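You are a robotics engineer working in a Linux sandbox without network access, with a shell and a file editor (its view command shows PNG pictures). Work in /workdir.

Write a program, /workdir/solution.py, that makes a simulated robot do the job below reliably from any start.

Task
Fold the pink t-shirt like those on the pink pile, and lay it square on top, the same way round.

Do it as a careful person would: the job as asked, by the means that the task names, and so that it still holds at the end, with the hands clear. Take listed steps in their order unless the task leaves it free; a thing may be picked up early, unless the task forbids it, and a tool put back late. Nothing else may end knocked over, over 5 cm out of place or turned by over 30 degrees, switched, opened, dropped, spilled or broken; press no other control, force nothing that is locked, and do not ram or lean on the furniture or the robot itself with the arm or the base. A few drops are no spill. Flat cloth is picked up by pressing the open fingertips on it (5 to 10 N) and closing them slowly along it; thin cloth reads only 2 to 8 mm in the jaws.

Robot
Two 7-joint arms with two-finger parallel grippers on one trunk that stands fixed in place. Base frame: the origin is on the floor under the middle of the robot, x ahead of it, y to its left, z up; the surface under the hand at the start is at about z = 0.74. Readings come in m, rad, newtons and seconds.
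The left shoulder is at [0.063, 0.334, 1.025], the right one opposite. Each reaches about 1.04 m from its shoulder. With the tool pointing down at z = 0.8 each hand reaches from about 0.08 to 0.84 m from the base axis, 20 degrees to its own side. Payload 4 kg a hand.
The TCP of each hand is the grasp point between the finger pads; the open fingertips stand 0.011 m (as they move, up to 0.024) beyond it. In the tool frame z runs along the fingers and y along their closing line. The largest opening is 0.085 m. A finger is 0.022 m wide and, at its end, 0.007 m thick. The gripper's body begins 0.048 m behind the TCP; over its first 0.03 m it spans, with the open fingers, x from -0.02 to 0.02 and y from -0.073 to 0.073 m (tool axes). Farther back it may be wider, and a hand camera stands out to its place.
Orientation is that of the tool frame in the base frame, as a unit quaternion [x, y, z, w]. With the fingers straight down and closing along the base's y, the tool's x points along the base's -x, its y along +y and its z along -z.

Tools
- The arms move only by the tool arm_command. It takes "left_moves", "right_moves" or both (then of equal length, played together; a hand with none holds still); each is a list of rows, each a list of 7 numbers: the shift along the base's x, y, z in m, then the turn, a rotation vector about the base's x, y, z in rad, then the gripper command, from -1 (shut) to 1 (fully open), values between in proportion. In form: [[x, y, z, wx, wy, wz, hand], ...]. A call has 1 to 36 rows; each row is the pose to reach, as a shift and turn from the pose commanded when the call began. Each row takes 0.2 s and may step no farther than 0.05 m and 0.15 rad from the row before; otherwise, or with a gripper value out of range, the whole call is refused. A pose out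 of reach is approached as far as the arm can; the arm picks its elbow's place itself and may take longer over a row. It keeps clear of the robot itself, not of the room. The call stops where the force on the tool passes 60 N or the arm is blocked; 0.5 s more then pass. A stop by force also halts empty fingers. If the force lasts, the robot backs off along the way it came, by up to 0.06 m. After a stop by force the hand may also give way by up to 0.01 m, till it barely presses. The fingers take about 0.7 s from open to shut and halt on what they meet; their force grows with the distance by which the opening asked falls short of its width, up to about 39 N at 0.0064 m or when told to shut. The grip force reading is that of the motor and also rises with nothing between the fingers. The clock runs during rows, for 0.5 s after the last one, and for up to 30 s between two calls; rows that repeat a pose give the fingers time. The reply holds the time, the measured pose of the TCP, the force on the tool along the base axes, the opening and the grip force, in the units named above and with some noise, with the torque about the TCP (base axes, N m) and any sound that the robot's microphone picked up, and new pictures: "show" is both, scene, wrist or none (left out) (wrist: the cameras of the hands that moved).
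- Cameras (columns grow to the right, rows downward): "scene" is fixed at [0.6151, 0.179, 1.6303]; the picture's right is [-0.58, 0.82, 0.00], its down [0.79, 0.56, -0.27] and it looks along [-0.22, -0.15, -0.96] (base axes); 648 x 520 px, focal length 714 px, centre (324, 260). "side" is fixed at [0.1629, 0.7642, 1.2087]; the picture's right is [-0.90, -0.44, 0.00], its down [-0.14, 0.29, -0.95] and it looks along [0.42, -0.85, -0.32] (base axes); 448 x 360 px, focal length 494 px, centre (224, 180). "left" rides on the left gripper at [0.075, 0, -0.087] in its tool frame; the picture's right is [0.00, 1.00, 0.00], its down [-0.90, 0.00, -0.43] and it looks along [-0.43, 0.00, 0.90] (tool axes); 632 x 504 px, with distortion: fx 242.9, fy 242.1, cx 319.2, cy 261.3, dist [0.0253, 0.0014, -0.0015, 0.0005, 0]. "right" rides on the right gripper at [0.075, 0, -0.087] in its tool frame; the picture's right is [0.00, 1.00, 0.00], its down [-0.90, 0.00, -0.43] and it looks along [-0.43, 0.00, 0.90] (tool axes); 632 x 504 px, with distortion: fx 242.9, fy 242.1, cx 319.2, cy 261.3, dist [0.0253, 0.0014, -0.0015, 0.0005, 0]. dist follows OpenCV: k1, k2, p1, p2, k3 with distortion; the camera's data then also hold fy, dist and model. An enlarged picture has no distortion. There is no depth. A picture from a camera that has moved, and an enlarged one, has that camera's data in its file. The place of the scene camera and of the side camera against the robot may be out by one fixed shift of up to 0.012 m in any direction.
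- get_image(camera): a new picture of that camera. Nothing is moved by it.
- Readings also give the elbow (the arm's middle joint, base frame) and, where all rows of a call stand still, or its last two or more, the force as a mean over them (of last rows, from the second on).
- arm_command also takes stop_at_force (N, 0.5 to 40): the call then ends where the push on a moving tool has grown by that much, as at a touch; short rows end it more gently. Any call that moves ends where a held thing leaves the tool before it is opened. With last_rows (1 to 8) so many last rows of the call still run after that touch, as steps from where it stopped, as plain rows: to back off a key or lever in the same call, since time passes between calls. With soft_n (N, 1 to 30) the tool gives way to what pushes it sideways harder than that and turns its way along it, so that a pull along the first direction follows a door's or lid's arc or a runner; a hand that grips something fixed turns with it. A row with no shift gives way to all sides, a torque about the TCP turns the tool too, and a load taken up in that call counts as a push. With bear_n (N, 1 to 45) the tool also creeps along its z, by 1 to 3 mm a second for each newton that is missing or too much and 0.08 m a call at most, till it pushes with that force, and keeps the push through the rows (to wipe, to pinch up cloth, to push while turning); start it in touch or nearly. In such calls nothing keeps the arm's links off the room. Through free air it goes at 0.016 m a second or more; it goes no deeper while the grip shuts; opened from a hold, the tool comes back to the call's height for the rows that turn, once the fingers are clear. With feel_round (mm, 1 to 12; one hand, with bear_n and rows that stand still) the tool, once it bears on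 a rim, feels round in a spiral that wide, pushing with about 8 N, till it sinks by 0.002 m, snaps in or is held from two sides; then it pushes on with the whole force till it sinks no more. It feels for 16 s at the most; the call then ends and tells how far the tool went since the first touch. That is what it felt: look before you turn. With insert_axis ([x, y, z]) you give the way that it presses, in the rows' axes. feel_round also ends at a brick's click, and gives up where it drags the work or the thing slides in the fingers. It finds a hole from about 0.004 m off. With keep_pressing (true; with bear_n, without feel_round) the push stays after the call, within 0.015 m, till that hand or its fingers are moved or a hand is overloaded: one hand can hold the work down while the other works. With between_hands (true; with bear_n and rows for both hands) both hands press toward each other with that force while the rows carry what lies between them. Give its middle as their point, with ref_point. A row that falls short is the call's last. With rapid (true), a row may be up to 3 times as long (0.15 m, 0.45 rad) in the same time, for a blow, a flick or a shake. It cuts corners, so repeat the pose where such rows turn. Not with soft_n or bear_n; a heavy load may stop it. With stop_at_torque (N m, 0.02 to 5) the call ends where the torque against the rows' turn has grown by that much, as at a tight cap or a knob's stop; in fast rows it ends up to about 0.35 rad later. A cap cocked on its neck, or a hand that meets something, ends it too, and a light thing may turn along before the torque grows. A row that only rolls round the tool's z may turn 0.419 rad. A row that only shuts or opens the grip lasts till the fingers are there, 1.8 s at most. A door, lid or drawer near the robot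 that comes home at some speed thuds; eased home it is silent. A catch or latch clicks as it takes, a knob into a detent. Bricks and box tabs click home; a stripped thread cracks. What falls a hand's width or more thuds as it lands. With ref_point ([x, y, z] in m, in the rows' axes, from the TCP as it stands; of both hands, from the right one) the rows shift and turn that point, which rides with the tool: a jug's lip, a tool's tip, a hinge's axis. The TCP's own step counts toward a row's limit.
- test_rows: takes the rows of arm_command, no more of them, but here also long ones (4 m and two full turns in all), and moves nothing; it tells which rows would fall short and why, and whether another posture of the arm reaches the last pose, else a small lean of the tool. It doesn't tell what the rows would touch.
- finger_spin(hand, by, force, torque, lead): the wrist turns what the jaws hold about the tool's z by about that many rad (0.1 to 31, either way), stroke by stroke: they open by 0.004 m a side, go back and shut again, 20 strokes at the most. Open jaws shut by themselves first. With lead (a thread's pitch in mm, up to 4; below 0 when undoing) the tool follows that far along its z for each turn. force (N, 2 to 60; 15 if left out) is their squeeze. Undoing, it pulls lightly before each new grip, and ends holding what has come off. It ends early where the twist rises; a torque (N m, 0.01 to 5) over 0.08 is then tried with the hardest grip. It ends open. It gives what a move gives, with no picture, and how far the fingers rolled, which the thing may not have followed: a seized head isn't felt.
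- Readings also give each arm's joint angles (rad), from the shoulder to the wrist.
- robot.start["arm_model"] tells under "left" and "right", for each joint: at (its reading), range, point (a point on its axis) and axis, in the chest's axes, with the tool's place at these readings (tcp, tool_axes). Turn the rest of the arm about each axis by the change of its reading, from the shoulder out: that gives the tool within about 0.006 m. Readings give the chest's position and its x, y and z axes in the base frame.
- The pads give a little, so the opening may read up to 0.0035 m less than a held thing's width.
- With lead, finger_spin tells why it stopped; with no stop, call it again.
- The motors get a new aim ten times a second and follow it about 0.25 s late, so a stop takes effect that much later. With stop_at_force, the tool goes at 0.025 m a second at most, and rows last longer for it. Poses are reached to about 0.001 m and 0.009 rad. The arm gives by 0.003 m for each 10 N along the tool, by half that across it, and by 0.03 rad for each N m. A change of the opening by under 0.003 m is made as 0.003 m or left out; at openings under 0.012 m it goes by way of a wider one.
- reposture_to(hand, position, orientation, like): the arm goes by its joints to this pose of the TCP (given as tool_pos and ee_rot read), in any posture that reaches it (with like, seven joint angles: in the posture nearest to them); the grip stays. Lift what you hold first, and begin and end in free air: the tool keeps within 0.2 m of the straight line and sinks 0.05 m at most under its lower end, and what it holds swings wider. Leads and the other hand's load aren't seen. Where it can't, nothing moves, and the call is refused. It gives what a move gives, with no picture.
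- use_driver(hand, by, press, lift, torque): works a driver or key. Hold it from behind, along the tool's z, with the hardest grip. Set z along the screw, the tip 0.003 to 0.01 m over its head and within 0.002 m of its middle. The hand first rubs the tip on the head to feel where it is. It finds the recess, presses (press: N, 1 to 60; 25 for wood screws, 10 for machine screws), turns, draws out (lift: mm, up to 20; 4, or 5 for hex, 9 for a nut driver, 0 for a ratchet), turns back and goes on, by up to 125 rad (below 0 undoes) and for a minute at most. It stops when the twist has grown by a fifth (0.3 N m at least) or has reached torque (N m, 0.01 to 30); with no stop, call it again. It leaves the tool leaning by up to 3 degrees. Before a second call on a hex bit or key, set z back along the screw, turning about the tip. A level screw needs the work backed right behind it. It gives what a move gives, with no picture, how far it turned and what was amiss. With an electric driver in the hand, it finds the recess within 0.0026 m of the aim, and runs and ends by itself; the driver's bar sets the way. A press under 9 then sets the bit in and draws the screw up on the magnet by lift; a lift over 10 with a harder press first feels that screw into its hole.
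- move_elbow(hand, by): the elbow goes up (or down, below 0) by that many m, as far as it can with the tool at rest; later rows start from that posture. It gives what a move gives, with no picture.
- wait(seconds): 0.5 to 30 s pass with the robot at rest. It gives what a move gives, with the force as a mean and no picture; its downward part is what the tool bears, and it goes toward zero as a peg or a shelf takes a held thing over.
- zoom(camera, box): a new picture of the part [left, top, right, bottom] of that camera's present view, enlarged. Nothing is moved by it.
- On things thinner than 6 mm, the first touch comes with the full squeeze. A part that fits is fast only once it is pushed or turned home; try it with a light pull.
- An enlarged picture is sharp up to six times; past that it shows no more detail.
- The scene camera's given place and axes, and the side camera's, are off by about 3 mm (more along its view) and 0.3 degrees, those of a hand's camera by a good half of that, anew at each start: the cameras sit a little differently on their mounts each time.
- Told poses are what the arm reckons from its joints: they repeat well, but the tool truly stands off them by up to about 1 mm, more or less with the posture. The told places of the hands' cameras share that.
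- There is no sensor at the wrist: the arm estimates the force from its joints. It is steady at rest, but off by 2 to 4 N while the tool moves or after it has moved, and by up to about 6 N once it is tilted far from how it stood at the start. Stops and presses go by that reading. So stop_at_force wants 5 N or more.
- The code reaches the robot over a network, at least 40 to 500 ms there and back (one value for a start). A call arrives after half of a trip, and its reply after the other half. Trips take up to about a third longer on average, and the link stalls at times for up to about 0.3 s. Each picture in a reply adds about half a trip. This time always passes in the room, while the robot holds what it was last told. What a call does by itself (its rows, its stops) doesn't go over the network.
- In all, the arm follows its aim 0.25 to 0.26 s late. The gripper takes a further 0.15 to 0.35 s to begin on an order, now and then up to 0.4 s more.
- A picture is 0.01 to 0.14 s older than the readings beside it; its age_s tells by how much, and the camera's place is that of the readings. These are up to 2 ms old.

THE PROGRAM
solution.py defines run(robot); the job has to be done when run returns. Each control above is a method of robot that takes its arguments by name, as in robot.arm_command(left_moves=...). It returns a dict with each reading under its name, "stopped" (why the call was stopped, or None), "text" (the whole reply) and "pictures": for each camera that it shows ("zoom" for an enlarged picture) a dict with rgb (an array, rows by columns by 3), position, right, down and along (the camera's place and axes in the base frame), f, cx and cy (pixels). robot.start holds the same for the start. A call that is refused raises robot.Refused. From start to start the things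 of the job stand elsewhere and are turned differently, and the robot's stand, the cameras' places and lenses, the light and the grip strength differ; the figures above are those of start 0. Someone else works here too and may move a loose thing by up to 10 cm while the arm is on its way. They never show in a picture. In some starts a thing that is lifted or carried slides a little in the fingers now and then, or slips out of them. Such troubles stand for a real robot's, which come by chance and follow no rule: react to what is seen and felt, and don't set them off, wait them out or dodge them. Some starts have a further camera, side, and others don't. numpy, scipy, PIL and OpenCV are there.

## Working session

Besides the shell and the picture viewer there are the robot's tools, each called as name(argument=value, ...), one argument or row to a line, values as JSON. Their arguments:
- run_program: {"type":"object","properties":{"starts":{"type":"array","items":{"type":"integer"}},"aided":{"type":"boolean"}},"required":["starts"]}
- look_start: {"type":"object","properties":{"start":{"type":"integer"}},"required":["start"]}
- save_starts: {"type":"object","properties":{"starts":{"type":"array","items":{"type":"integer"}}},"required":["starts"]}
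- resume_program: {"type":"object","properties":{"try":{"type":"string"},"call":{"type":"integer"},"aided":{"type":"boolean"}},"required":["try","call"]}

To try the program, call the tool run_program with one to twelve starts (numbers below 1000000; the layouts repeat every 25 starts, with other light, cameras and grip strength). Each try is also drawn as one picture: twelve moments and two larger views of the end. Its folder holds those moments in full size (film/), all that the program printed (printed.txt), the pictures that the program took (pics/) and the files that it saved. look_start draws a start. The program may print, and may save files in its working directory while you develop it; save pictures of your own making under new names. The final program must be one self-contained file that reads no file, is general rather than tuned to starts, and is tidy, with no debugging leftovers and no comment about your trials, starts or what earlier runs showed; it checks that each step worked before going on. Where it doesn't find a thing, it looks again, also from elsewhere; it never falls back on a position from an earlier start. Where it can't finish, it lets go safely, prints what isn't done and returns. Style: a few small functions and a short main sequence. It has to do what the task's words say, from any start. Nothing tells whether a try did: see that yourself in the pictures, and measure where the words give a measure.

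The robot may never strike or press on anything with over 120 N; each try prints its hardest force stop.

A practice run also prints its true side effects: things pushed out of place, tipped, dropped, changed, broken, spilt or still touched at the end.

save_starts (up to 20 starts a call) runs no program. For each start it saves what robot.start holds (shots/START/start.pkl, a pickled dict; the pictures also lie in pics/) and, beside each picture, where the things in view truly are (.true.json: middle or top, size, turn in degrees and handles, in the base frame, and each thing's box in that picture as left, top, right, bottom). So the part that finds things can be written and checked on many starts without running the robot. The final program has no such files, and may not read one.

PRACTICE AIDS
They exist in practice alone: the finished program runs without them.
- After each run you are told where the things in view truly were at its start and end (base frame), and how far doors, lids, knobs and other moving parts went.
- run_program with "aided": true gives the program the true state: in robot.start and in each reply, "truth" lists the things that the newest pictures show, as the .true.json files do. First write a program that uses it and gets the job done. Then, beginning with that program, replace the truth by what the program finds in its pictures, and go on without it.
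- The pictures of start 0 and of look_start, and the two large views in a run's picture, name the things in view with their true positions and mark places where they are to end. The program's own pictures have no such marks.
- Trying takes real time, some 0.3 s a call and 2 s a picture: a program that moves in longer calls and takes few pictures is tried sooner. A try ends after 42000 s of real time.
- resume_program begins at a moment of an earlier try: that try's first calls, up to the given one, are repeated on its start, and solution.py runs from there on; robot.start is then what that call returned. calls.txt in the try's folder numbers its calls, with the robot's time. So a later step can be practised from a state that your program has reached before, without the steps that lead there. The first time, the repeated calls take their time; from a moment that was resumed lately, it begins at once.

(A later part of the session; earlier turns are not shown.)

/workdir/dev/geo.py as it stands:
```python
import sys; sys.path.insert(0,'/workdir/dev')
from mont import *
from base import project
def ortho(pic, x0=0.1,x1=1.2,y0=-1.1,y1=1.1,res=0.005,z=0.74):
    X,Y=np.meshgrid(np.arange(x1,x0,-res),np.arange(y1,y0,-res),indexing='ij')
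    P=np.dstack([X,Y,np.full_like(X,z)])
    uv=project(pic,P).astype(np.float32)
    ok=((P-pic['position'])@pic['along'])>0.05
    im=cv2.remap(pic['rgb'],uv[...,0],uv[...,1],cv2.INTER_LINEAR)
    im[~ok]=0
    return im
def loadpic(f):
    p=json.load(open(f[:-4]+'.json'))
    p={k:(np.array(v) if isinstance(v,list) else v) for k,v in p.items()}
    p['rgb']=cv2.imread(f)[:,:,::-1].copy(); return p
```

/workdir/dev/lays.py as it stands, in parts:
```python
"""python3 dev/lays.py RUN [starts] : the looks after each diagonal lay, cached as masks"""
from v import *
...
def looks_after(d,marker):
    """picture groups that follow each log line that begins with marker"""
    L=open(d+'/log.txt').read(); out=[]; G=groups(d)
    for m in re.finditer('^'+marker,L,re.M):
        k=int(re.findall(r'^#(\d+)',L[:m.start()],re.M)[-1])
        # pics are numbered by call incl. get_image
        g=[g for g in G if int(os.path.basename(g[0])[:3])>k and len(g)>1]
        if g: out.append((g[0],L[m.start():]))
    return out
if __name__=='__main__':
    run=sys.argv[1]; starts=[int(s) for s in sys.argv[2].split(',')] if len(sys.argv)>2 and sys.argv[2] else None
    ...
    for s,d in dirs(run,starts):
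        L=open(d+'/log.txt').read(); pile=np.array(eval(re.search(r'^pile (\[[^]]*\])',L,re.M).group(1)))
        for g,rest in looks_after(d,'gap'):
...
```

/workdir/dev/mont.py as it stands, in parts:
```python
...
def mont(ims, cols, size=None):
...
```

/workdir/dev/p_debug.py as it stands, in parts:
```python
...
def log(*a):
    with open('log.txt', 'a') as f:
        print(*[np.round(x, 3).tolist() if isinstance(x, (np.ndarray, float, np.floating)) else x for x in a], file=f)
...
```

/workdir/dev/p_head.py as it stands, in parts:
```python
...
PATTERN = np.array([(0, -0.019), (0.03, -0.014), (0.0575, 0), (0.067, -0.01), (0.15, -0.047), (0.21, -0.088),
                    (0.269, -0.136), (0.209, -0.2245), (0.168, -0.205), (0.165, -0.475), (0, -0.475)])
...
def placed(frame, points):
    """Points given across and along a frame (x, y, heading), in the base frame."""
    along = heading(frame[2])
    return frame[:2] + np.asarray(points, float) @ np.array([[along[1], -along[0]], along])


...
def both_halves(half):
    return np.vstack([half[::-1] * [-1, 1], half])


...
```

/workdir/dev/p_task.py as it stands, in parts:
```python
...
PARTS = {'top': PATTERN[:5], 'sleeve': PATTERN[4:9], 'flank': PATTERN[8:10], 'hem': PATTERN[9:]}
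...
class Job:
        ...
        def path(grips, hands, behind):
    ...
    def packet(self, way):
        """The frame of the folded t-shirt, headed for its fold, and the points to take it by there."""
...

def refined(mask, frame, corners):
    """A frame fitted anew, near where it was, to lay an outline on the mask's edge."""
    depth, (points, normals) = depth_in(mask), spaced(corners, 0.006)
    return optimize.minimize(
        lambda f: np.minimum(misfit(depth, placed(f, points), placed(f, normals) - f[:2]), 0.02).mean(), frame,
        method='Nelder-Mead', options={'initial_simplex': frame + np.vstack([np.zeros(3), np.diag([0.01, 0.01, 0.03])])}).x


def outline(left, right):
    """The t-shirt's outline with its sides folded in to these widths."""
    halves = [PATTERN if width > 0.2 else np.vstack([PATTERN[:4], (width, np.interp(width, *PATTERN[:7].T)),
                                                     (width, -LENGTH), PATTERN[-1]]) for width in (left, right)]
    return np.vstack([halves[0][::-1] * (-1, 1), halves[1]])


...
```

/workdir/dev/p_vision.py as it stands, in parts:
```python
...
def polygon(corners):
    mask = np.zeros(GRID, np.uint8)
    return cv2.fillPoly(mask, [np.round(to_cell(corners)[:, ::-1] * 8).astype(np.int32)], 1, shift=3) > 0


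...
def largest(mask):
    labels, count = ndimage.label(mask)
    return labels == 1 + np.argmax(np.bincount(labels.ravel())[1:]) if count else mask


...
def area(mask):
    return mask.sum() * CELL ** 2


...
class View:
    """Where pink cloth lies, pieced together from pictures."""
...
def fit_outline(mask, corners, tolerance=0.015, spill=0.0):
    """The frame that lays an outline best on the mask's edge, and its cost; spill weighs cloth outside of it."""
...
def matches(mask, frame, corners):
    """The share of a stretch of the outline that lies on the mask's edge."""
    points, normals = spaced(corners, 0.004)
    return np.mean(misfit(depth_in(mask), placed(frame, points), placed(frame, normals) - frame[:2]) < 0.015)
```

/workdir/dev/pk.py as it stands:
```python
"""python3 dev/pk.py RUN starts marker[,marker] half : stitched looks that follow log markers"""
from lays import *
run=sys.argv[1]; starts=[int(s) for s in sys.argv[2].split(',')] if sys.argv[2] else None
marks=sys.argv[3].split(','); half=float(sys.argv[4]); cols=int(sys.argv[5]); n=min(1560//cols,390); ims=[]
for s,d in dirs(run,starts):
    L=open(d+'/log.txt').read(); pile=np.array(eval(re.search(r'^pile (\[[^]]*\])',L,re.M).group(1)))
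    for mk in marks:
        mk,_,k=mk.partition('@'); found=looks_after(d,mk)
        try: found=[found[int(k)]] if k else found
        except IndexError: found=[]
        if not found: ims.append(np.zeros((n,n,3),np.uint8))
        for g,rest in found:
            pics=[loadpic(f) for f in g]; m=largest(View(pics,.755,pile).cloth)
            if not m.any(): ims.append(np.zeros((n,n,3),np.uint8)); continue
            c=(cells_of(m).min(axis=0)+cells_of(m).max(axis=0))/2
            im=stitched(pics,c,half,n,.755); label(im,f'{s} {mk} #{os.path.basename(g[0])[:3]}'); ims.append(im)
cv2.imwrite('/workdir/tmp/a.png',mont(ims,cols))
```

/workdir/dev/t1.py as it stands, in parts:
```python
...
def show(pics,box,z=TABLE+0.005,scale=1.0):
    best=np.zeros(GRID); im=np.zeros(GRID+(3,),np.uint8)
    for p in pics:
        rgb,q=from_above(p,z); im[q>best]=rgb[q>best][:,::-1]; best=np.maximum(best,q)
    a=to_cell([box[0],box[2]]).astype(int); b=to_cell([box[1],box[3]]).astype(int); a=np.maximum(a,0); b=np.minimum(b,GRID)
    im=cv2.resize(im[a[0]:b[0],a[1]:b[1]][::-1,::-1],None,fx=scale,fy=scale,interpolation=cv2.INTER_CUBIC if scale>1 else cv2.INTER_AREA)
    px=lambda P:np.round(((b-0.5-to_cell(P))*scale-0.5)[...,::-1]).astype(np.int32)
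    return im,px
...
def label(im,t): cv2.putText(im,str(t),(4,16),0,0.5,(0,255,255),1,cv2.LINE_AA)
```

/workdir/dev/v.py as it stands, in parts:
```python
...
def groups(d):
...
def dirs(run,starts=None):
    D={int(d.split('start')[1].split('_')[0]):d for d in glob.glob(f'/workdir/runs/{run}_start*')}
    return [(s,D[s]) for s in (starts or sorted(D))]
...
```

View /workdir/tmp/a.png

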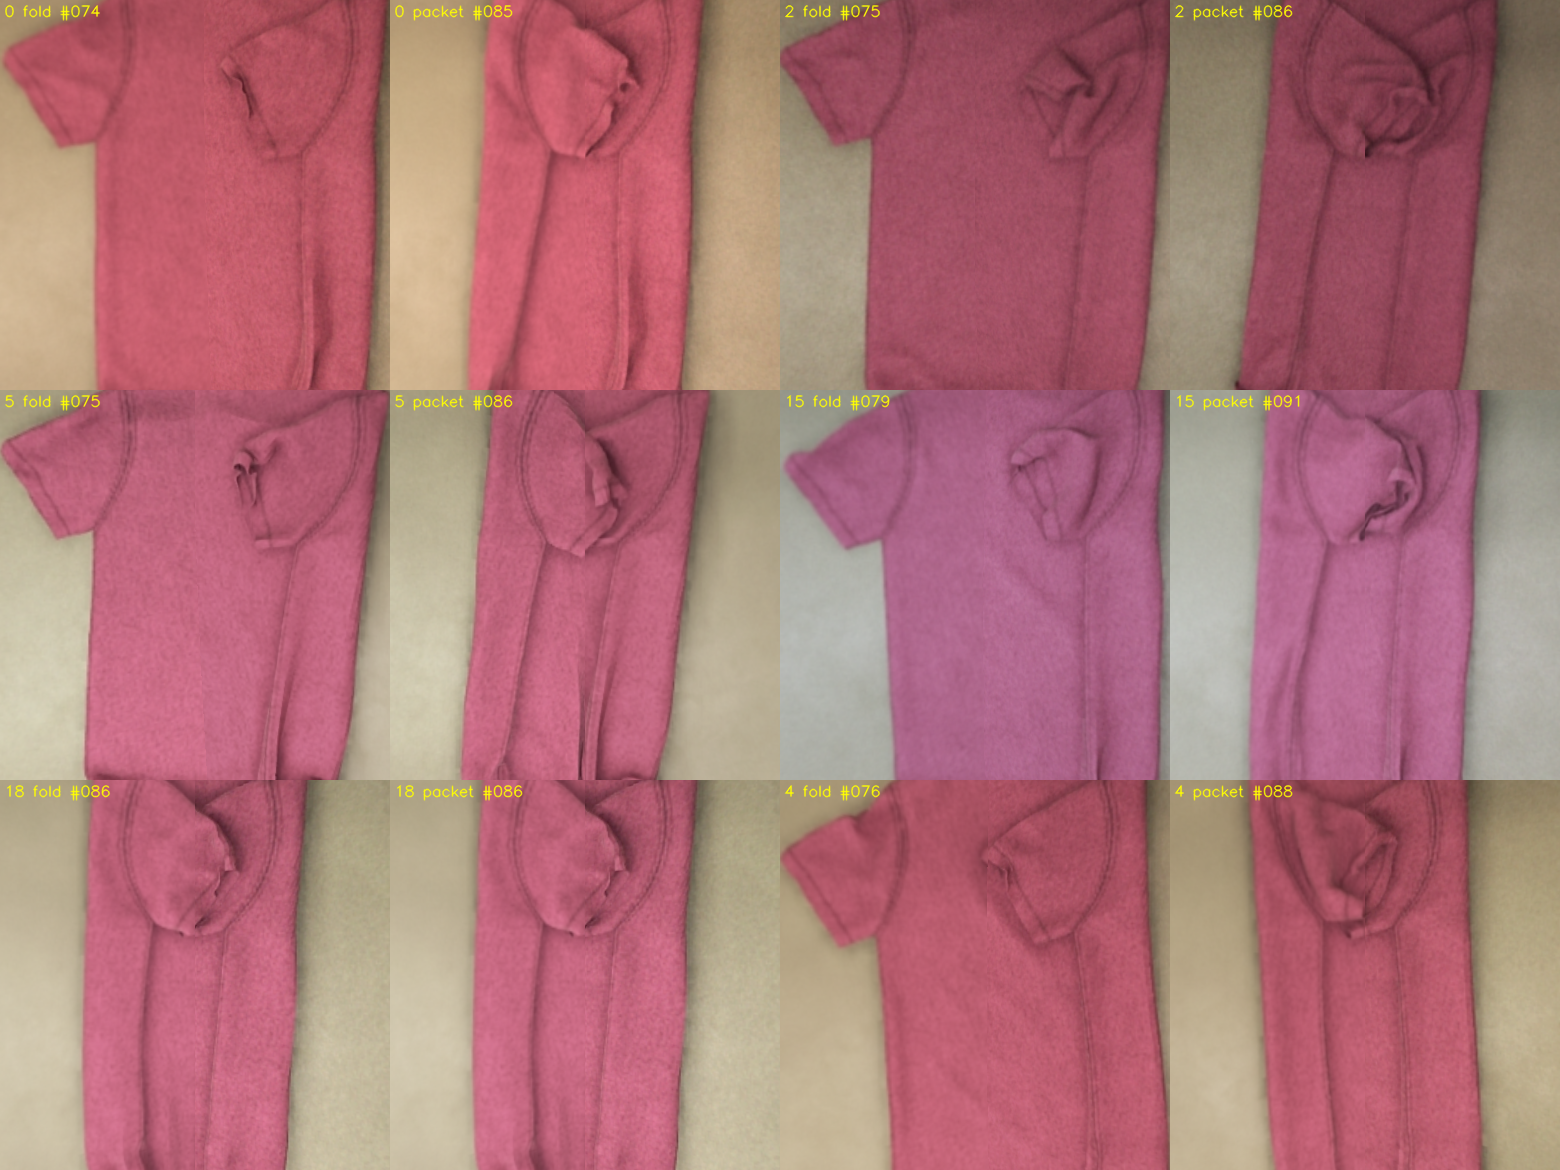

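```bash
cd /workdir && python3 - <<'EOF'
import re
s=open('dev/lays.py').read()
old=s[s.index("    L=open(d+'/log.txt').read(); out=[]; G=groups(d)"):s.index("if __name__")]
new='''    L=open(d+'/log.txt').read(); out=[]; G=groups(d); F=[f for g in G for f in g]
    for m in re.finditer('^'+marker,L,re.M):
        k=len(re.findall(r"get_image \\{'camera': '(?:left|right)'",L[:m.start()]))
        g=[g for g in G if F.index(g[0])>=k and len(g)>1]
        if g: out.append((g[0],L[m.start():]))
    return out
'''
open('dev/lays.py','w').write(s.replace(old,new))
EOF
rm -f cache/*; python3 dev/lays.py 010; python3 dev/pk.py 010 0,2,5,15,18,4 'fold @2,packet@0' 0.19 4
```

```text
(no output)
```

View /workdir/tmp/a.png

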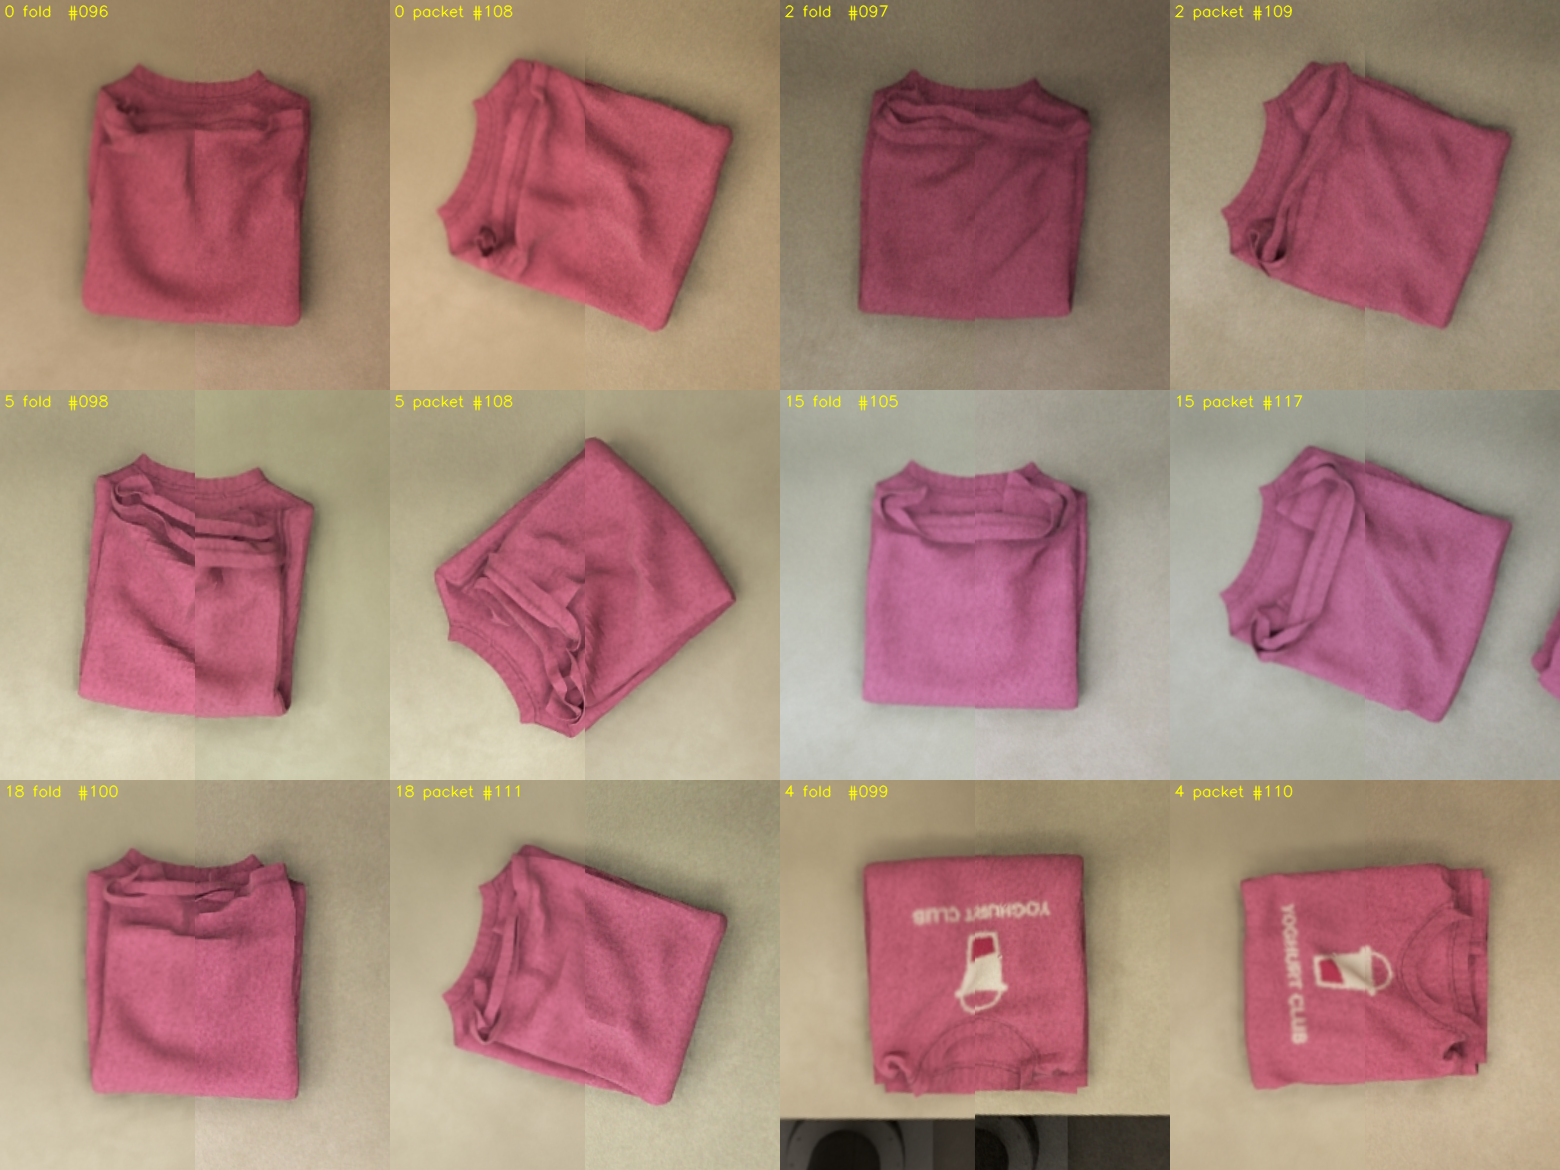

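```bash
cd /workdir && for s in 0 2 5 15 18 4 6 16; do echo "== $s"; grep -E 'truth \[[-0-9.]+, [-0-9.]+, 0.7[57][0-9]?\] |^pile' runs/010_start$s/log.txt | cut -c1-80 | tr '\n' ';'; echo; done; python3 - <<'EOF'
import json
t=json.load(open('/workdir/shots/0/pics/000_scene.true.json'))
print(json.dumps(t)[:2500])
EOF
tail -22 runs/010_start0/log.txt | cut -c1-260
```

```text
== 0
   truth [0.54, -0.286, 0.771] -95.0;   truth [0.549, -0.287, 0.75] -98.0;pile [0.543, -0.288, -0.117, 0.775] table [0.332, -0.548] [1.122, 0.748];pile [0.543, -0.288, -0.119, 0.775];   truth [0.527, -0.284, 0.771] -93.0;   truth [0.536, -0.284, 0.75] -96.0;
== 2
   truth [0.613, -0.384, 0.771] -69.0;   truth [0.621, -0.372, 0.75] -72.0;pile [0.613, -0.385, 0.328, 0.775] table [0.332, -0.696] [1.126, 0.602];pile [0.613, -0.385, 0.322, 0.775];   truth [0.606, -0.387, 0.771] -70.0;   truth [0.615, -0.375, 0.75] -72.0;
== 5
   truth [0.653, -0.251, 0.771] -102.0;   truth [0.663, -0.254, 0.75] -105.0;pile [0.657, -0.248, -0.239, 0.775] table [0.334, -0.64] [1.126, 0.648];pile [0.658, -0.248, -0.245, 0.775];   truth [0.648, -0.25, 0.771] -102.0;   truth [0.658, -0.253, 0.75] -105.0;
== 15
   truth [0.57, -0.341, 0.771] -120.0;   truth [0.58, -0.338, 0.75] -122.0;pile [0.574, -0.342, -0.54, 0.778] table [0.336, -0.646] [1.126, 0.646];pile [0.574, -0.343, -0.536, 0.778];
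== 18
   truth [0.649, -0.594, 0.771] -108.0;   truth [0.659, -0.593, 0.75] -111.0;pile [0.651, -0.593, -0.334, 0.772] table [0.332, -0.84] [1.126, 0.448];pile [0.651, -0.593, -0.336, 0.772];   truth [0.742, -0.309, 0.771] -104.0;   truth [0.749, -0.318, 0.75] -107.0;pile [0.742, -0.309, -0.245, 0.772];   truth [0.743, -0.298, 0.771] -95.0;   truth [0.744, -0.296, 0.75] -105.0;   truth [0.666, -0.584, 0.771] -100.0;   truth [0.669, -0.577, 0.75] -109.0;
== 4
   truth [0.616, -0.763, 0.771] -80.0;   truth [0.628, -0.751, 0.75] -83.0;pile [0.614, -0.767, 0.159, 0.775] table [0.332, -1.1] [1.122, 0.14];pile [0.614, -0.767, 0.159, 0.775];   truth [0.564, -0.49, 0.771] -75.0;   truth [0.578, -0.488, 0.75] -78.0;pile [0.566, -0.494, 0.227, 0.775];   truth [0.561, -0.491, 0.771] -75.0;   truth [0.575, -0.488, 0.75] -78.0;   truth [0.612, -0.745, 0.771] -79.0;   truth [0.626, -0.736, 0.75] -80.0;
== 6
   truth [0.53, -0.4, 0.771] -105.0;   truth [0.54, -0.402, 0.75] -108.0;pile [0.531, -0.4, -0.289, 0.775] table [0.232, -0.646] [1.024, 0.65];pile [0.531, -0.4, -0.291, 0.775];
== 16
   truth [0.533, -0.358, 0.771] -69.0;   truth [0.542, -0.347, 0.75] -71.0;pile [0.54, -0.358, 0.343, 0.778] table [0.234, -0.648] [1.034, 0.648];pile [0.54, -0.358, 0.343, 0.778];
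{"time_s": 0.0, "things": [{"name": "pink t-shirt", "centre": [0.614, 0.156, 0.766], "corners": [[0.495, 0.206, 0.748], [0.589, 0.003, 0.756], [0.68, 0.099, 0.783], [0.671, 0.288, 0.742]], "top_z": 0.82, "own_corners": [[0.564, 0.162, 0.742], [0.624, 0.145, 0.767], [0.502, 0.214, 0.742], [0.61, 0.068, 0.741]], "lies_open": 0.2, "neck": [0.661, 0.273, 0.743], "box": [212, 358, 405, 520]}, {"name": "folded pink t-shirt", "centre": [0.54, -0.286, 0.771], "size": [0.215, 0.244, 0.021], "yaw": -95.0, "tilt": 0, "foot_top_z": [0.761, 0.781], "box": [0, 92, 168, 307]}]}
#89 get_image {'camera': 'left'}
#90 get_image {'camera': 'right'}
pile [0.543, -0.288, -0.119, 0.775]
packet [0.632, 0.055, -1.905] [0.214, 0.253]
#91 t=176.2 real=1820 rows=8 rapid | l:[0.6689, -0.0793, 0.8461] F[0.6, -0.2, 0.0] w0.0405 e[0.39, 0.12, 1.17] q7 -0.311 | r:[0.5141, -0.0254, 0.8424] F[-0.2, -0.5, 0.4] w0.0405 e[0.15, -0.05, 1.32] q7 -1.908 
#92 t=178.1 real=1835 rows=3 | l:[0.6691, -0.0803, 0.7732] F[0.3, -0.6, 2.1] w0.0405 e[0.4, 0.12, 1.15] q7 -0.326 | r:[0.5146, -0.0251, 0.7706] F[-1.2, 0.5, 7.2] w0.0407 e[0.15, 0.01, 1.26] q7 -2.039 
#93 t=179.9 real=1864 rows=6 bear_n | l:[0.6759, -0.0636, 0.7735] F[-0.2, -1.4, 6.6] w0.0076 e[0.41, 0.13, 1.16] q7 -0.295 | r:[0.5214, -0.0079, 0.7722] F[-1.5, -1.7, 9.3] w0.006 e[0.16, 0.0, 1.26] q7 -2.0 
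#94 t=187.7 real=2003 rows=34 | l:[0.6939, -0.2098, 1.0394] F[1.2, 0.3, 0.2] w0.0064 e[0.34, 0.14, 1.27] q7 -2.011 | r:[0.6832, -0.3718, 1.0443] F[-1.4, 2.9, 1.2] w0.0048 e[0.38, -0.42, 1.28] q7 1.304 
#95 t=192.2 real=2084 rows=18 | l:[0.4609, -0.1928, 0.8205] F[1.6, -0.4, 5.8] w0.0069 e[0.28, 0.04, 1.24] q7 -2.459 | r:[0.4423, -0.3429, 0.8197] F[1.9, 3.4, 5.0] w0.0048 e[0.28, -0.52, 1.33] q7 1.646 
#96 t=194.5 real=2128 rows=1 | l:[0.4607, -0.1932, 0.8216] F[0.4, 0.6, 0.0] w0.0357 e[0.27, 0.04, 1.24] q7 -2.456 | r:[0.4427, -0.3426, 0.8204] F[-0.8, 1.4, 0.0] w0.0347 e[0.28, -0.52, 1.33] q7 1.641 
#97 t=195.6 real=2141 rows=2 | l:[0.46, -0.1919, 0.8974] F[0.7, 0.6, 0.2] w0.0357 e[0.27, 0.05, 1.26] q7 -2.459 | r:[0.4417, -0.3429, 0.8972] F[-0.7, 0.8, -0.4] w0.0347 e[0.23, -0.52, 1.36] q7 1.798 
#98 t=199.3 real=2145 rows=13 rapid | l:[0.5268, 0.0058, 1.1203] F[-0.1, -1.3, 0.4] w0.0851 e[0.38, 0.26, 1.29] q7 0.508 | r:[0.5411, -0.366, 1.1204] F[-0.1, 1.4, 1.0] w0.0851 e[0.24, -0.45, 1.38] q7 1.311 
#99 move_elbow {'hand': 'left', 'by': np.float64(0.09721596207444037)}
   truth [[0.609, -0.25, 0.788], [0.589, -0.397, 0.745], [0.603, -0.319, 0.785], [0.599, -0.306, 0.793]] [0.656, -0.297, 0.753] 0.31 0.826 [[0.435, -0.389, 0.796], [0.637, -0.419, 0.779], [0.665, -0.196, 0.761], [0.438, -0.179, 0.804]]
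   truth [0.527, -0.284, 0.771] -93.0
   truth [0.536, -0.284, 0.75] -96.0
   elbow left [-0.117, -0.072, 0.077] [-0.025, -0.033, 0.004] 202.2
#100 get_image {'camera': 'left'}
#101 get_image {'camera': 'right'}
#102 t=205.6 real=2150 rows=9 rapid | l:[0.4206, 0.621, 1.1002] F[0.1, 0.4, 1.0] w0.0851 e[0.19, 0.41, 1.42] q7 0.15 | r:[0.5411, -0.2878, 1.0903] F[0.0, 1.3, 0.5] w0.0849 e[0.24, -0.39, 1.4] q7 -0.199 
#103 get_image {'camera': 'left'}
#104 get_image {'camera': 'right'}
```

```bash
cd /workdir && cat > dev/t8.py <<'EOF'
from lays import *
OUTLINE=both_halves(PATTERN)
ims=[]
for f in sorted(glob.glob('/workdir/cache/lay_*.pkl')):
    D=pickle.load(open(f,'rb')); m=D['mask']; im=D['im'].copy(); c,half=D['c'],D['half']; n=len(im)
    px=lambda P:np.round((np.array([c[1]+half,c[0]+half])-np.asarray(P)[...,1::-1])*n/2/half).astype(np.int32)
    t=time.process_time()
    fr,e=fit_outline(m,both_halves(PATTERN[:8]))
    t=time.process_time()-t
    top=[matches(m,fr,(PATTERN[:5]*(s,1))[::s]) for s in (-1,1)]
    top2=[matches(m,fr,(PATTERN[:7]*(s,1))[::s]) for s in (-1,1)]
    cv2.polylines(im,[px(placed(fr,both_halves(PATTERN[:8])))],False,(0,255,0),1)
    label(im,f'{os.path.basename(f)[8:-4]} {e*1000:.1f} {np.round(top,2)} {np.round(top2,2)}'); ims.append(im)
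print(t)
cv2.imwrite('/workdir/tmp/a.png',mont(ims,5))
EOF
python3 dev/t8.py
```

```text
0.21685350699999972
```

View /workdir/tmp/a.png

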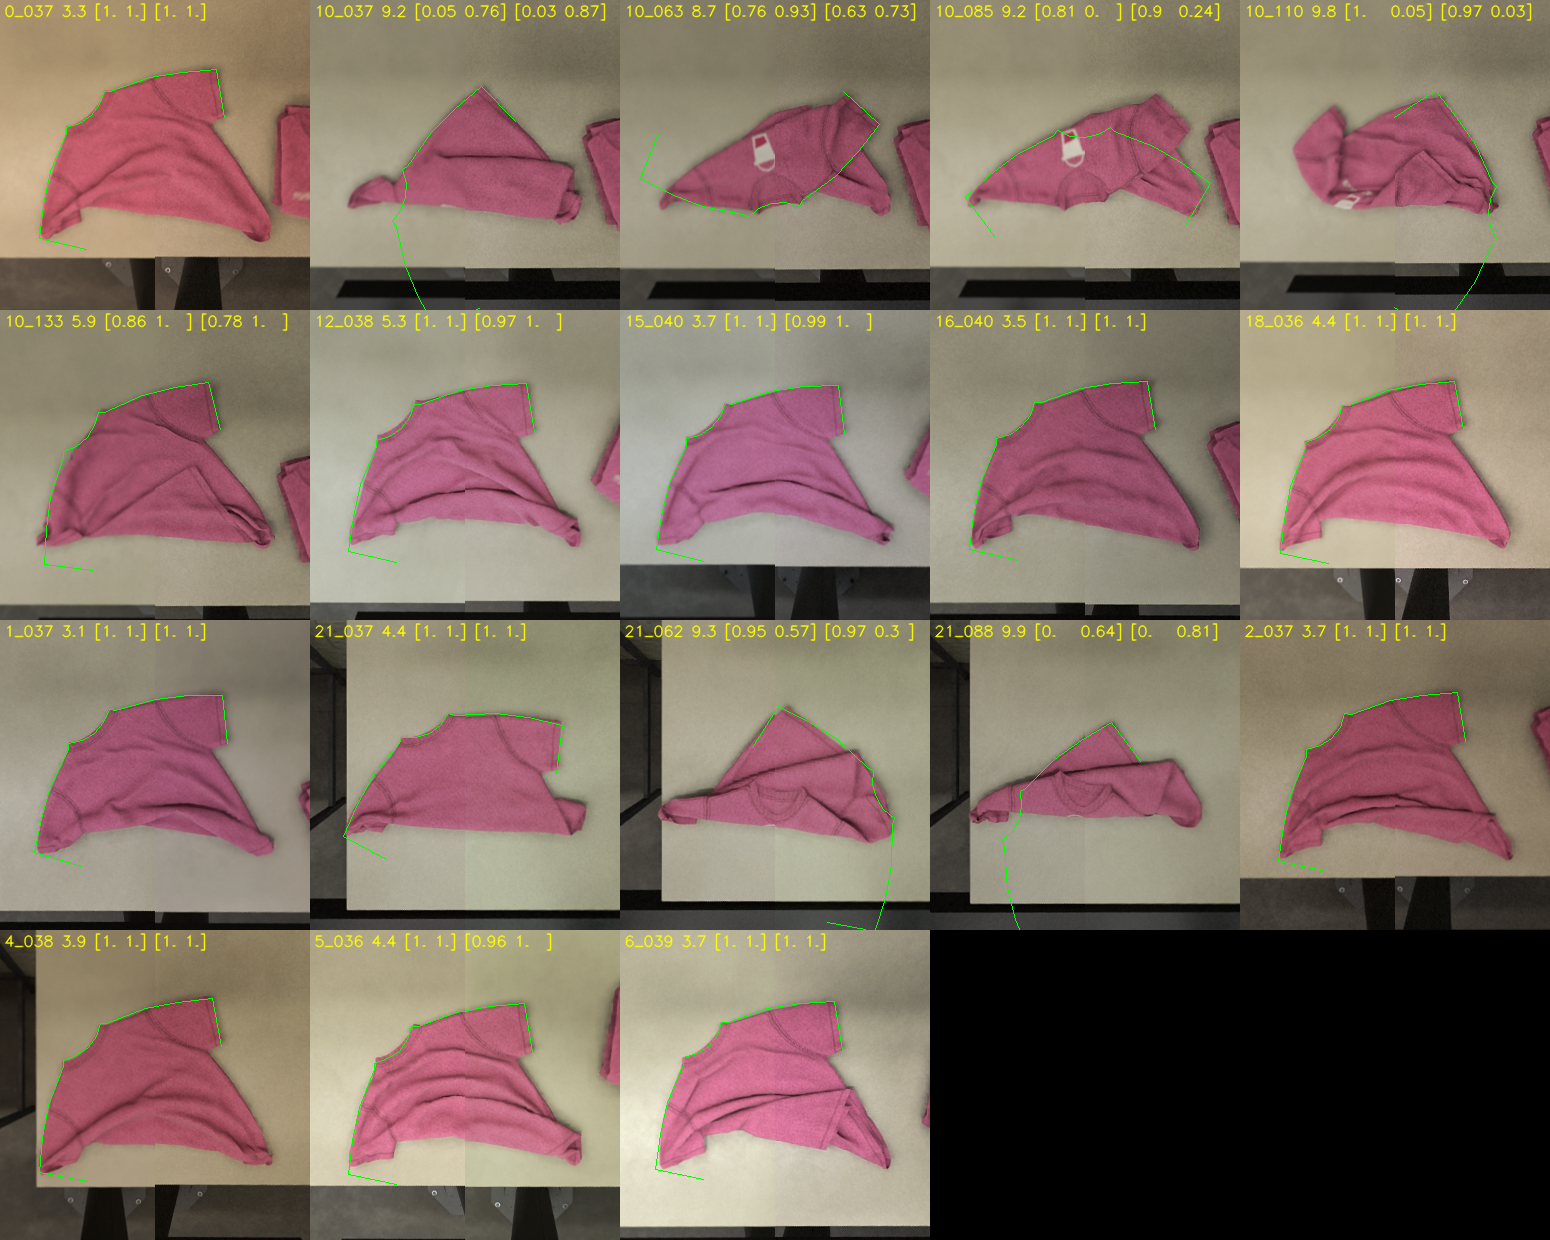

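```bash
cd /workdir && cp dev/p_task.py dev/old_task_010.py && cp dev/p_motion.py dev/old_motion_010.py && cp dev/p_vision.py dev/old_vision_010.py && cat dev/mock.py dev/mk.sh dev/build.sh
```

```text
"""Kinematic stand-in with drawn pictures: catches coding errors, unreachable poses and near collisions."""
import pickle, numpy as np, json, glob, cv2, sys, time
from scipy.spatial.transform import Rotation as Rot
sys.path.insert(0, '/workdir'); import solution as M
PINK = (220, 110, 160)
class Mock:
    class Refused(Exception): pass
    def __init__(s, n):
        s.start = pickle.load(open(f'/workdir/shots/{n}/start.pkl', 'rb'))
        T = [t for f in glob.glob(f'/workdir/shots/{n}/pics/*.true.json') for t in json.load(open(f))['things']]
        p = ([t for t in T if 'yaw' in t] + [dict(centre=[.66, -.53], yaw=-90)])[0]; s.pile = np.array([*p['centre'][:2], np.radians(p['yaw'] + 90)])
        s.st = dict(s.start); pics = [s.start['pictures'][h] for h in M.HANDS]
        c = M.cells_of(M.find_table(pics)); x0, y1 = c[:, 0].min(), c[:, 1].max()
        s.table = M.polygon(np.array([(x0, y1), (x0 + .8, y1), (x0 + .8, y1 - 1.3), (x0, y1 - 1.3)]))
        h = [t for t in T if 'own_corners' in t][0]; c, sl = np.array(h['centre'][:2]), np.array(h['own_corners'][2][:2])
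        s.shirt = (np.linalg.norm(np.moveaxis(np.indices(M.GRID), 0, -1) * M.CELL + M.ORIGIN - c, axis=2) < 0.08) | M.polygon(M.placed(np.array([*sl, M.angle(sl - c)]), [(-.02, 0), (.02, 0), (.02, -.12), (-.02, -.12)]))
        s.print = s.shirt & False
        s.shut = {h: False for h in M.HANDS}; s.stage = 0; s.worst = (1, 1); s.grab = {}; s.npic = 0
    def tip(s, h): return np.array(s.st[h + '_tool_pos']) + M.TIP * Rot.from_quat(s.st[h + '_ee_rot']).apply([0, 0, 1])
    def pose(s, p, R, w):
        z = R.apply([0, 0, 1]); l = M.unit(z[:2]) * np.arccos(np.clip(-z[2], -1, 1))
        yaw = M.angle((Rot.from_rotvec([-l[1], l[0], 0]) * R).apply([1, 0, 0]))
        return np.r_[p + M.TIP * z, yaw, l, w]
    def arm_command(s, **kw):
        s.st = dict(s.st); k = 3 if kw.get('rapid') else 1; track = {}; s.st['stopped'] = None
        n = len(kw.get('left_moves') or kw.get('right_moves')); assert 1 <= n <= 36
        if 'stop_at_force' in kw and len(kw) > 2:
            n = n // 2 + 1; s.st['stopped'] = 'force'
        for h in M.HANDS:
            rows = (kw.get(h + '_moves') or [[0] * 6 + [-1 if s.shut[h] else s.st[h + '_grip_width'] / 0.0425 - 1]] * n)[:n]
            p0, r0 = np.array(s.st[h + '_tool_pos']), Rot.from_quat(s.st[h + '_ee_rot']); prev = np.zeros(7); track[h] = []
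            q = list(s.st[h + '_joint angles']); last = s.pose(p0, r0, 0)
            for r in map(np.array, rows):
                assert np.linalg.norm(r[:3] - prev[:3]) <= 0.05 * k + 1e-9, 'step'
                assert (Rot.from_rotvec(r[3:6]) * Rot.from_rotvec(prev[3:6]).inv()).magnitude() <= 0.15 * k, 'turn'
                prev = r; R = Rot.from_rotvec(r[3:6]) * r0; P = s.pose(p0 + r[:3], R, (r[6] + 1) * 0.0425)
                q[6] -= M.SIDE[h] * M.wrap(P[3] - M.azimuth(h, P) - last[3] + M.azimuth(h, last)); last = P
                if abs(q[6]) > 2.75: print('   !! q7', h, round(q[6], 2))
                track[h].append(M.arm_shape(h, P))
            s.st[h + '_tool_pos'] = list(p0 + r[:3]); s.st[h + '_ee_rot'] = list(R.as_quat()); s.st[h + '_grip_width'] = max(0.004, (r[6] + 1) * 0.0425)
            s.st[h + '_joint angles'] = q; s.st[h + '_elbow'] = track[h][-1][1][0, M.ELBOW, :3]
            if r[6] < -0.99 and not s.shut[h]: s.grab[h] = s.tip(h)[:2]
            track[h + 'open'] = s.shut[h] and r[6] > -0.99; s.shut[h] = r[6] < -0.99
        slack = min(t[0][0] for h in M.HANDS for t in track[h]); gap = min(M.gaps_between(a[1], b[1])[0, 0] for a, b in zip(track['left'], track['right']))
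        if slack < -0.005 or gap < 0.01: print('   !! stage', s.stage, 't', round(s.st['clock'], 1), 'slack', round(slack, 3), 'gap', round(gap, 3), np.round(s.tip('left'), 2), np.round(s.tip('right'), 2))
        if track['leftopen'] or track['rightopen']: s.released([h for h in M.HANDS if track[h + 'open']])
        s.st['clock'] += n * 0.2 + 0.8; s.before = getattr(s, 'now', None); s.now = (s.tip('left') + s.tip('right'))[:2] / 2
        if n > 3 and not s.st['stopped']: s.came = M.unit(s.now - s.before) if s.before is not None else None
        return s.st
    def released(s, hands):
        s.stage += 1; L, R = s.tip('left')[:2], s.tip('right')[:2]; mid = (L + R) / 2
        if s.stage == 1:
            f = np.array([0, 0, 0.0]); a, b = np.array([-0.255, -0.14]), np.array([0.15, -0.46])
            f[2] = M.angle(L - R) - M.angle(M.placed(f, a) - M.placed(f, b)); f[:2] = L - M.placed(f, a)
            s.shirt = M.polygon(M.placed(f, M.OUTLINE[4:-1]))
        elif s.stage == 2:
            s.shirt = M.polygon(M.placed(s.flat, M.OUTLINE + (0, s.pull)))
            s.stage += not s.pull
        elif s.stage == 3:
            s.shirt = M.polygon(M.placed(s.flat, M.OUTLINE))
        elif s.stage >= 7:
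            if len(hands) == 2:
                g = (s.grab['left'] + s.grab['right']) / 2; f0 = np.array([*g, M.angle(s.grab['left'] - s.grab['right'])]); f1 = np.array([*mid, M.angle(L - R)])
                s.shirt = M.polygon(M.placed(f1, M.within(f0, M.contour(s.shirt))))
        elif len(hands) == 2 or s.stage <= 6:
            g = np.mean([s.grab[h] for h in hands], axis=0); c = (g + mid) / 2; way = M.unit(mid - g)
            P = M.cells_of(s.shirt); d = (P - c) @ way; P = P - 2 * np.minimum(d, 0)[:, None] * way
            m = np.zeros(M.GRID, bool); m[tuple(np.round(M.to_cell(P)).astype(int).T)] = True; s.shirt = M.ndimage.binary_closing(m, iterations=2)
    def get_image(s, camera):
        R = Rot.from_quat(s.st[camera + '_ee_rot']); p = dict(s.start['pictures'][camera]); p['dist'] = np.zeros(5)
        p['position'] = np.array(s.st[camera + '_tool_pos']) + R.apply([0.075, 0, -0.087])
        p['right'], p['down'], p['along'] = R.apply([[0, 1, 0], [-0.903, 0, -0.429], [-0.429, 0, 0.903]])
        v, u = np.indices((504, 632)); ray = ((u - p['cx']) / p['f'])[..., None] * p['right'] + ((v - p['cy']) / p['fy'])[..., None] * p['down'] + p['along']
        at = lambda z: (p['position'] + ray * ((z - p['position'][2]) / np.minimum(ray[..., 2], -1e-3))[..., None])[..., :2]
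        rgb = np.full((504, 632, 3), 60, np.uint8); P = at(0.745); L = lambda m, P: M.lookup(m.astype(float), P) > 0.5
        rgb[L(s.table, P)] = (170, 150, 120); shirt = s.shirt
        held = [h for h in M.HANDS if s.shut[h]]
        if s.stage == 0 and held:
            t = s.tip(held[0])[:2]; w = M.TRAIL
            shirt = M.polygon(M.placed(np.array([*t, w]), np.array([(0, 0), (.06, -.3), (0, -.43), (-.06, -.3)])))
        rgb[L(shirt & ~s.print, P)] = PINK; rgb[L(s.print, P)] = 240; Q = M.within(s.pile, at(0.781))
        rgb[(abs(Q) < M.FOLDED / 2).all(axis=2)] = PINK
        rgb[((abs(Q - (0, -0.07)) < (0.06, 0.015)).all(axis=2) | (abs(Q - (0, -0.02)) < (0.02, 0.02)).all(axis=2))] = 240
        s.npic += 1
        return {**s.st, 'pictures': {camera: {**p, 'rgb': rgb}}}
_push = M.Job.push_pile
def push(job, by):
    _push(job, by); job.arms.robot.r.pile[:2] = job.pile[:2]; print('   pushed', by)
M.Job.push_pile = push
_spin = M.Job.spin_round
def spin(job, way, needed):
    m = job.arms.robot.r; look = job.look; job.look = lambda *a: None; r = _spin(job, way, needed); job.look = look
    c = M.cells_of(m.shirt).mean(axis=0); m.shirt = M.polygon(M.placed(np.array([*c, r]), M.within(np.array([*c, way]), M.contour(m.shirt)))); m.stage += 1
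    job.look(c); return r
M.Job.spin_round = spin
_plan = M.Job.plan_flat
def plan(job, *a):
    r = _plan(job, *a); job.arms.robot.r.flat = r[0]; job.arms.robot.r.pull = a[-1]; return r
M.Job.plan_flat = plan
if __name__ == '__main__':
    for n in sys.argv[1:]:
        t = time.time(); m = Mock(int(n)); print('== start', n); M.run(m); print('   pile err', np.round(m.pile[:2] - m.tip('right')[:2], 2), 'clock', round(m.st['clock']), 'stage', m.stage, 'pics', m.npic, 'cpu', round(time.time() - t))
cd /workdir; sh dev/build.sh; mkdir -p tmp/a tmp/b; rm -f tmp/a/log.txt tmp/b/log.txt
(cd tmp/a; python3 ../../dev/mock.py $1 > ../m1.txt 2>&1) & (cd tmp/b; python3 ../../dev/mock.py $2 > ../m2.txt 2>&1); wait; cat tmp/m1.txt tmp/m2.txt
cd /workdir; cat dev/p_head.py dev/p_vision.py dev/p_motion.py dev/p_task.py dev/p_debug.py dev/p_var.py > solution.py
```

```bash
cd /workdir && cat > dev/t9.py <<'EOF'
from lays import *
src=open('/workdir/dev/old_task_010.py').read(); exec(src[src.index('def refined'):src.index('def outline')])
OUTLINE=both_halves(PATTERN); PARTS = {'top': PATTERN[:5], 'sleeve': PATTERN[4:9], 'flank': PATTERN[8:10], 'hem': PATTERN[9:]}
ims=[]
for s,d in dirs(sys.argv[1]):
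    L=open(d+'/log.txt').read(); pile=np.array(eval(re.search(r'^pile (\[[^]]*\])',L,re.M).group(1)))
    for g,rest in looks_after(d,'hem '):
        pics=[loadpic(f) for f in g]; v=View(pics,.745,pile); m=largest(v.cloth)
        fr,e=fit_outline(m,both_halves(PATTERN[:8])); f2=refined(m,fr,OUTLINE)
        print(s,round(e*1000,1),np.round(f2,3),np.round(f2-fr,3),*[np.round([matches(m,f2,(p*(k,1))[::k]) for k in (-1,1)],2) for p in PARTS.values()],round(area(m),4))
print(area(polygon(OUTLINE+(.6,0))))
EOF
python3 dev/t9.py 010; grep -h '^frame\|^packet' runs/010_start{0,2,5,15,18}/log.txt | cut -c1-150
```

```text
0 5.6 [ 0.841  0.102 -0.041] [0.    0.004 0.033] [1. 1.] [0.83 0.81] [1. 1.] [1. 1.] 0.1743
1 4.6 [0.754 0.023 0.004] [-0.002  0.003  0.027] [1. 1.] [0.84 0.96] [1.   0.66] [1.   0.34] 0.1777
2 5.9 [ 0.849  0.062 -0.081] [ 0.007 -0.007 -0.026] [0.98 0.98] [0.99 0.97] [1.   0.66] [1. 1.] 0.1711
4 5.9 [ 0.852 -0.144  0.035] [-0.001  0.002  0.031] [1. 1.] [0.76 0.84] [1.   0.54] [1. 1.] 0.1759
5 5.9 [ 0.838  0.144 -0.084] [ 0.001 -0.009 -0.006] [1.   0.88] [0.97 0.8 ] [0.97 0.78] [0.95 1.  ] 0.1704
6 4.7 [ 0.749  0.01  -0.04 ] [-0.001  0.     0.001] [1. 1.] [0.95 0.81] [1.   0.03] [1. 1.] 0.1758
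12 6.1 [ 0.75   0.156 -0.154] [ 0.001 -0.001  0.008] [1. 1.] [0.99 0.48] [1.   0.51] [1. 1.] 0.1701
15 5.3 [ 0.85   0.029 -0.016] [ 0.002 -0.009 -0.025] [1. 1.] [0.96 0.96] [1.   0.96] [1. 1.] 0.1727
16 5.2 [0.756 0.105 0.015] [-0.001  0.001  0.013] [1. 1.] [0.85 0.96] [1.   0.96] [1.   0.95] 0.1758
18 5.3 [ 0.849 -0.009 -0.052] [ 0.    -0.001  0.019] [1. 1.] [0.93 0.88] [1.   0.46] [0.98 1.  ] 0.174
0.1719
frame [0.84, 0.101, -0.05]
frame [0.83, 0.1, -0.053] (array([0.5937407 , 0.11219521, 3.0842785 ]), array([0.21312818, 0.49222654]))
packet [0.723, 0.105, 3.092] [0.215, 0.25]
packet [0.632, 0.055, -1.905] [0.214, 0.253]
frame [0.839, 0.054, -0.091]
frame [0.835, 0.051, -0.106] (array([0.5916419 , 0.07732411, 3.03485702]), array([0.21875943, 0.48409789]))
packet [0.723, 0.065, 3.073] [0.222, 0.24]
packet [0.623, 0.003, -1.961] [0.221, 0.247]
frame [0.834, 0.146, -0.115]
frame [0.83, 0.141, -0.088] (array([0.5883199 , 0.16549203, 3.02886531]), array([0.21096707, 0.48247811]))
packet [0.708, 0.153, 3.017] [0.215, 0.248]
packet [0.713, 0.161, -0.879] [0.215, 0.25]
frame [0.839, 0.027, -0.015]
frame [0.833, 0.021, -0.05] (array([0.59617627, 0.03260904, 3.10121048]), array([0.2144529 , 0.48982414]))
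packet [0.711, 0.025, 3.115] [0.215, 0.239]
packet [0.619, -0.041, -1.927] [0.219, 0.252]
frame [0.847, -0.011, -0.074]
frame [0.839, -0.008, -0.044] (array([0.59954065, 0.00345481, 3.08991455]), array([0.21209848, 0.49323991]))
packet [0.73, -0.004, 3.107] [0.213, 0.239]
packet [0.637, -0.059, -1.893] [0.211, 0.243]
```

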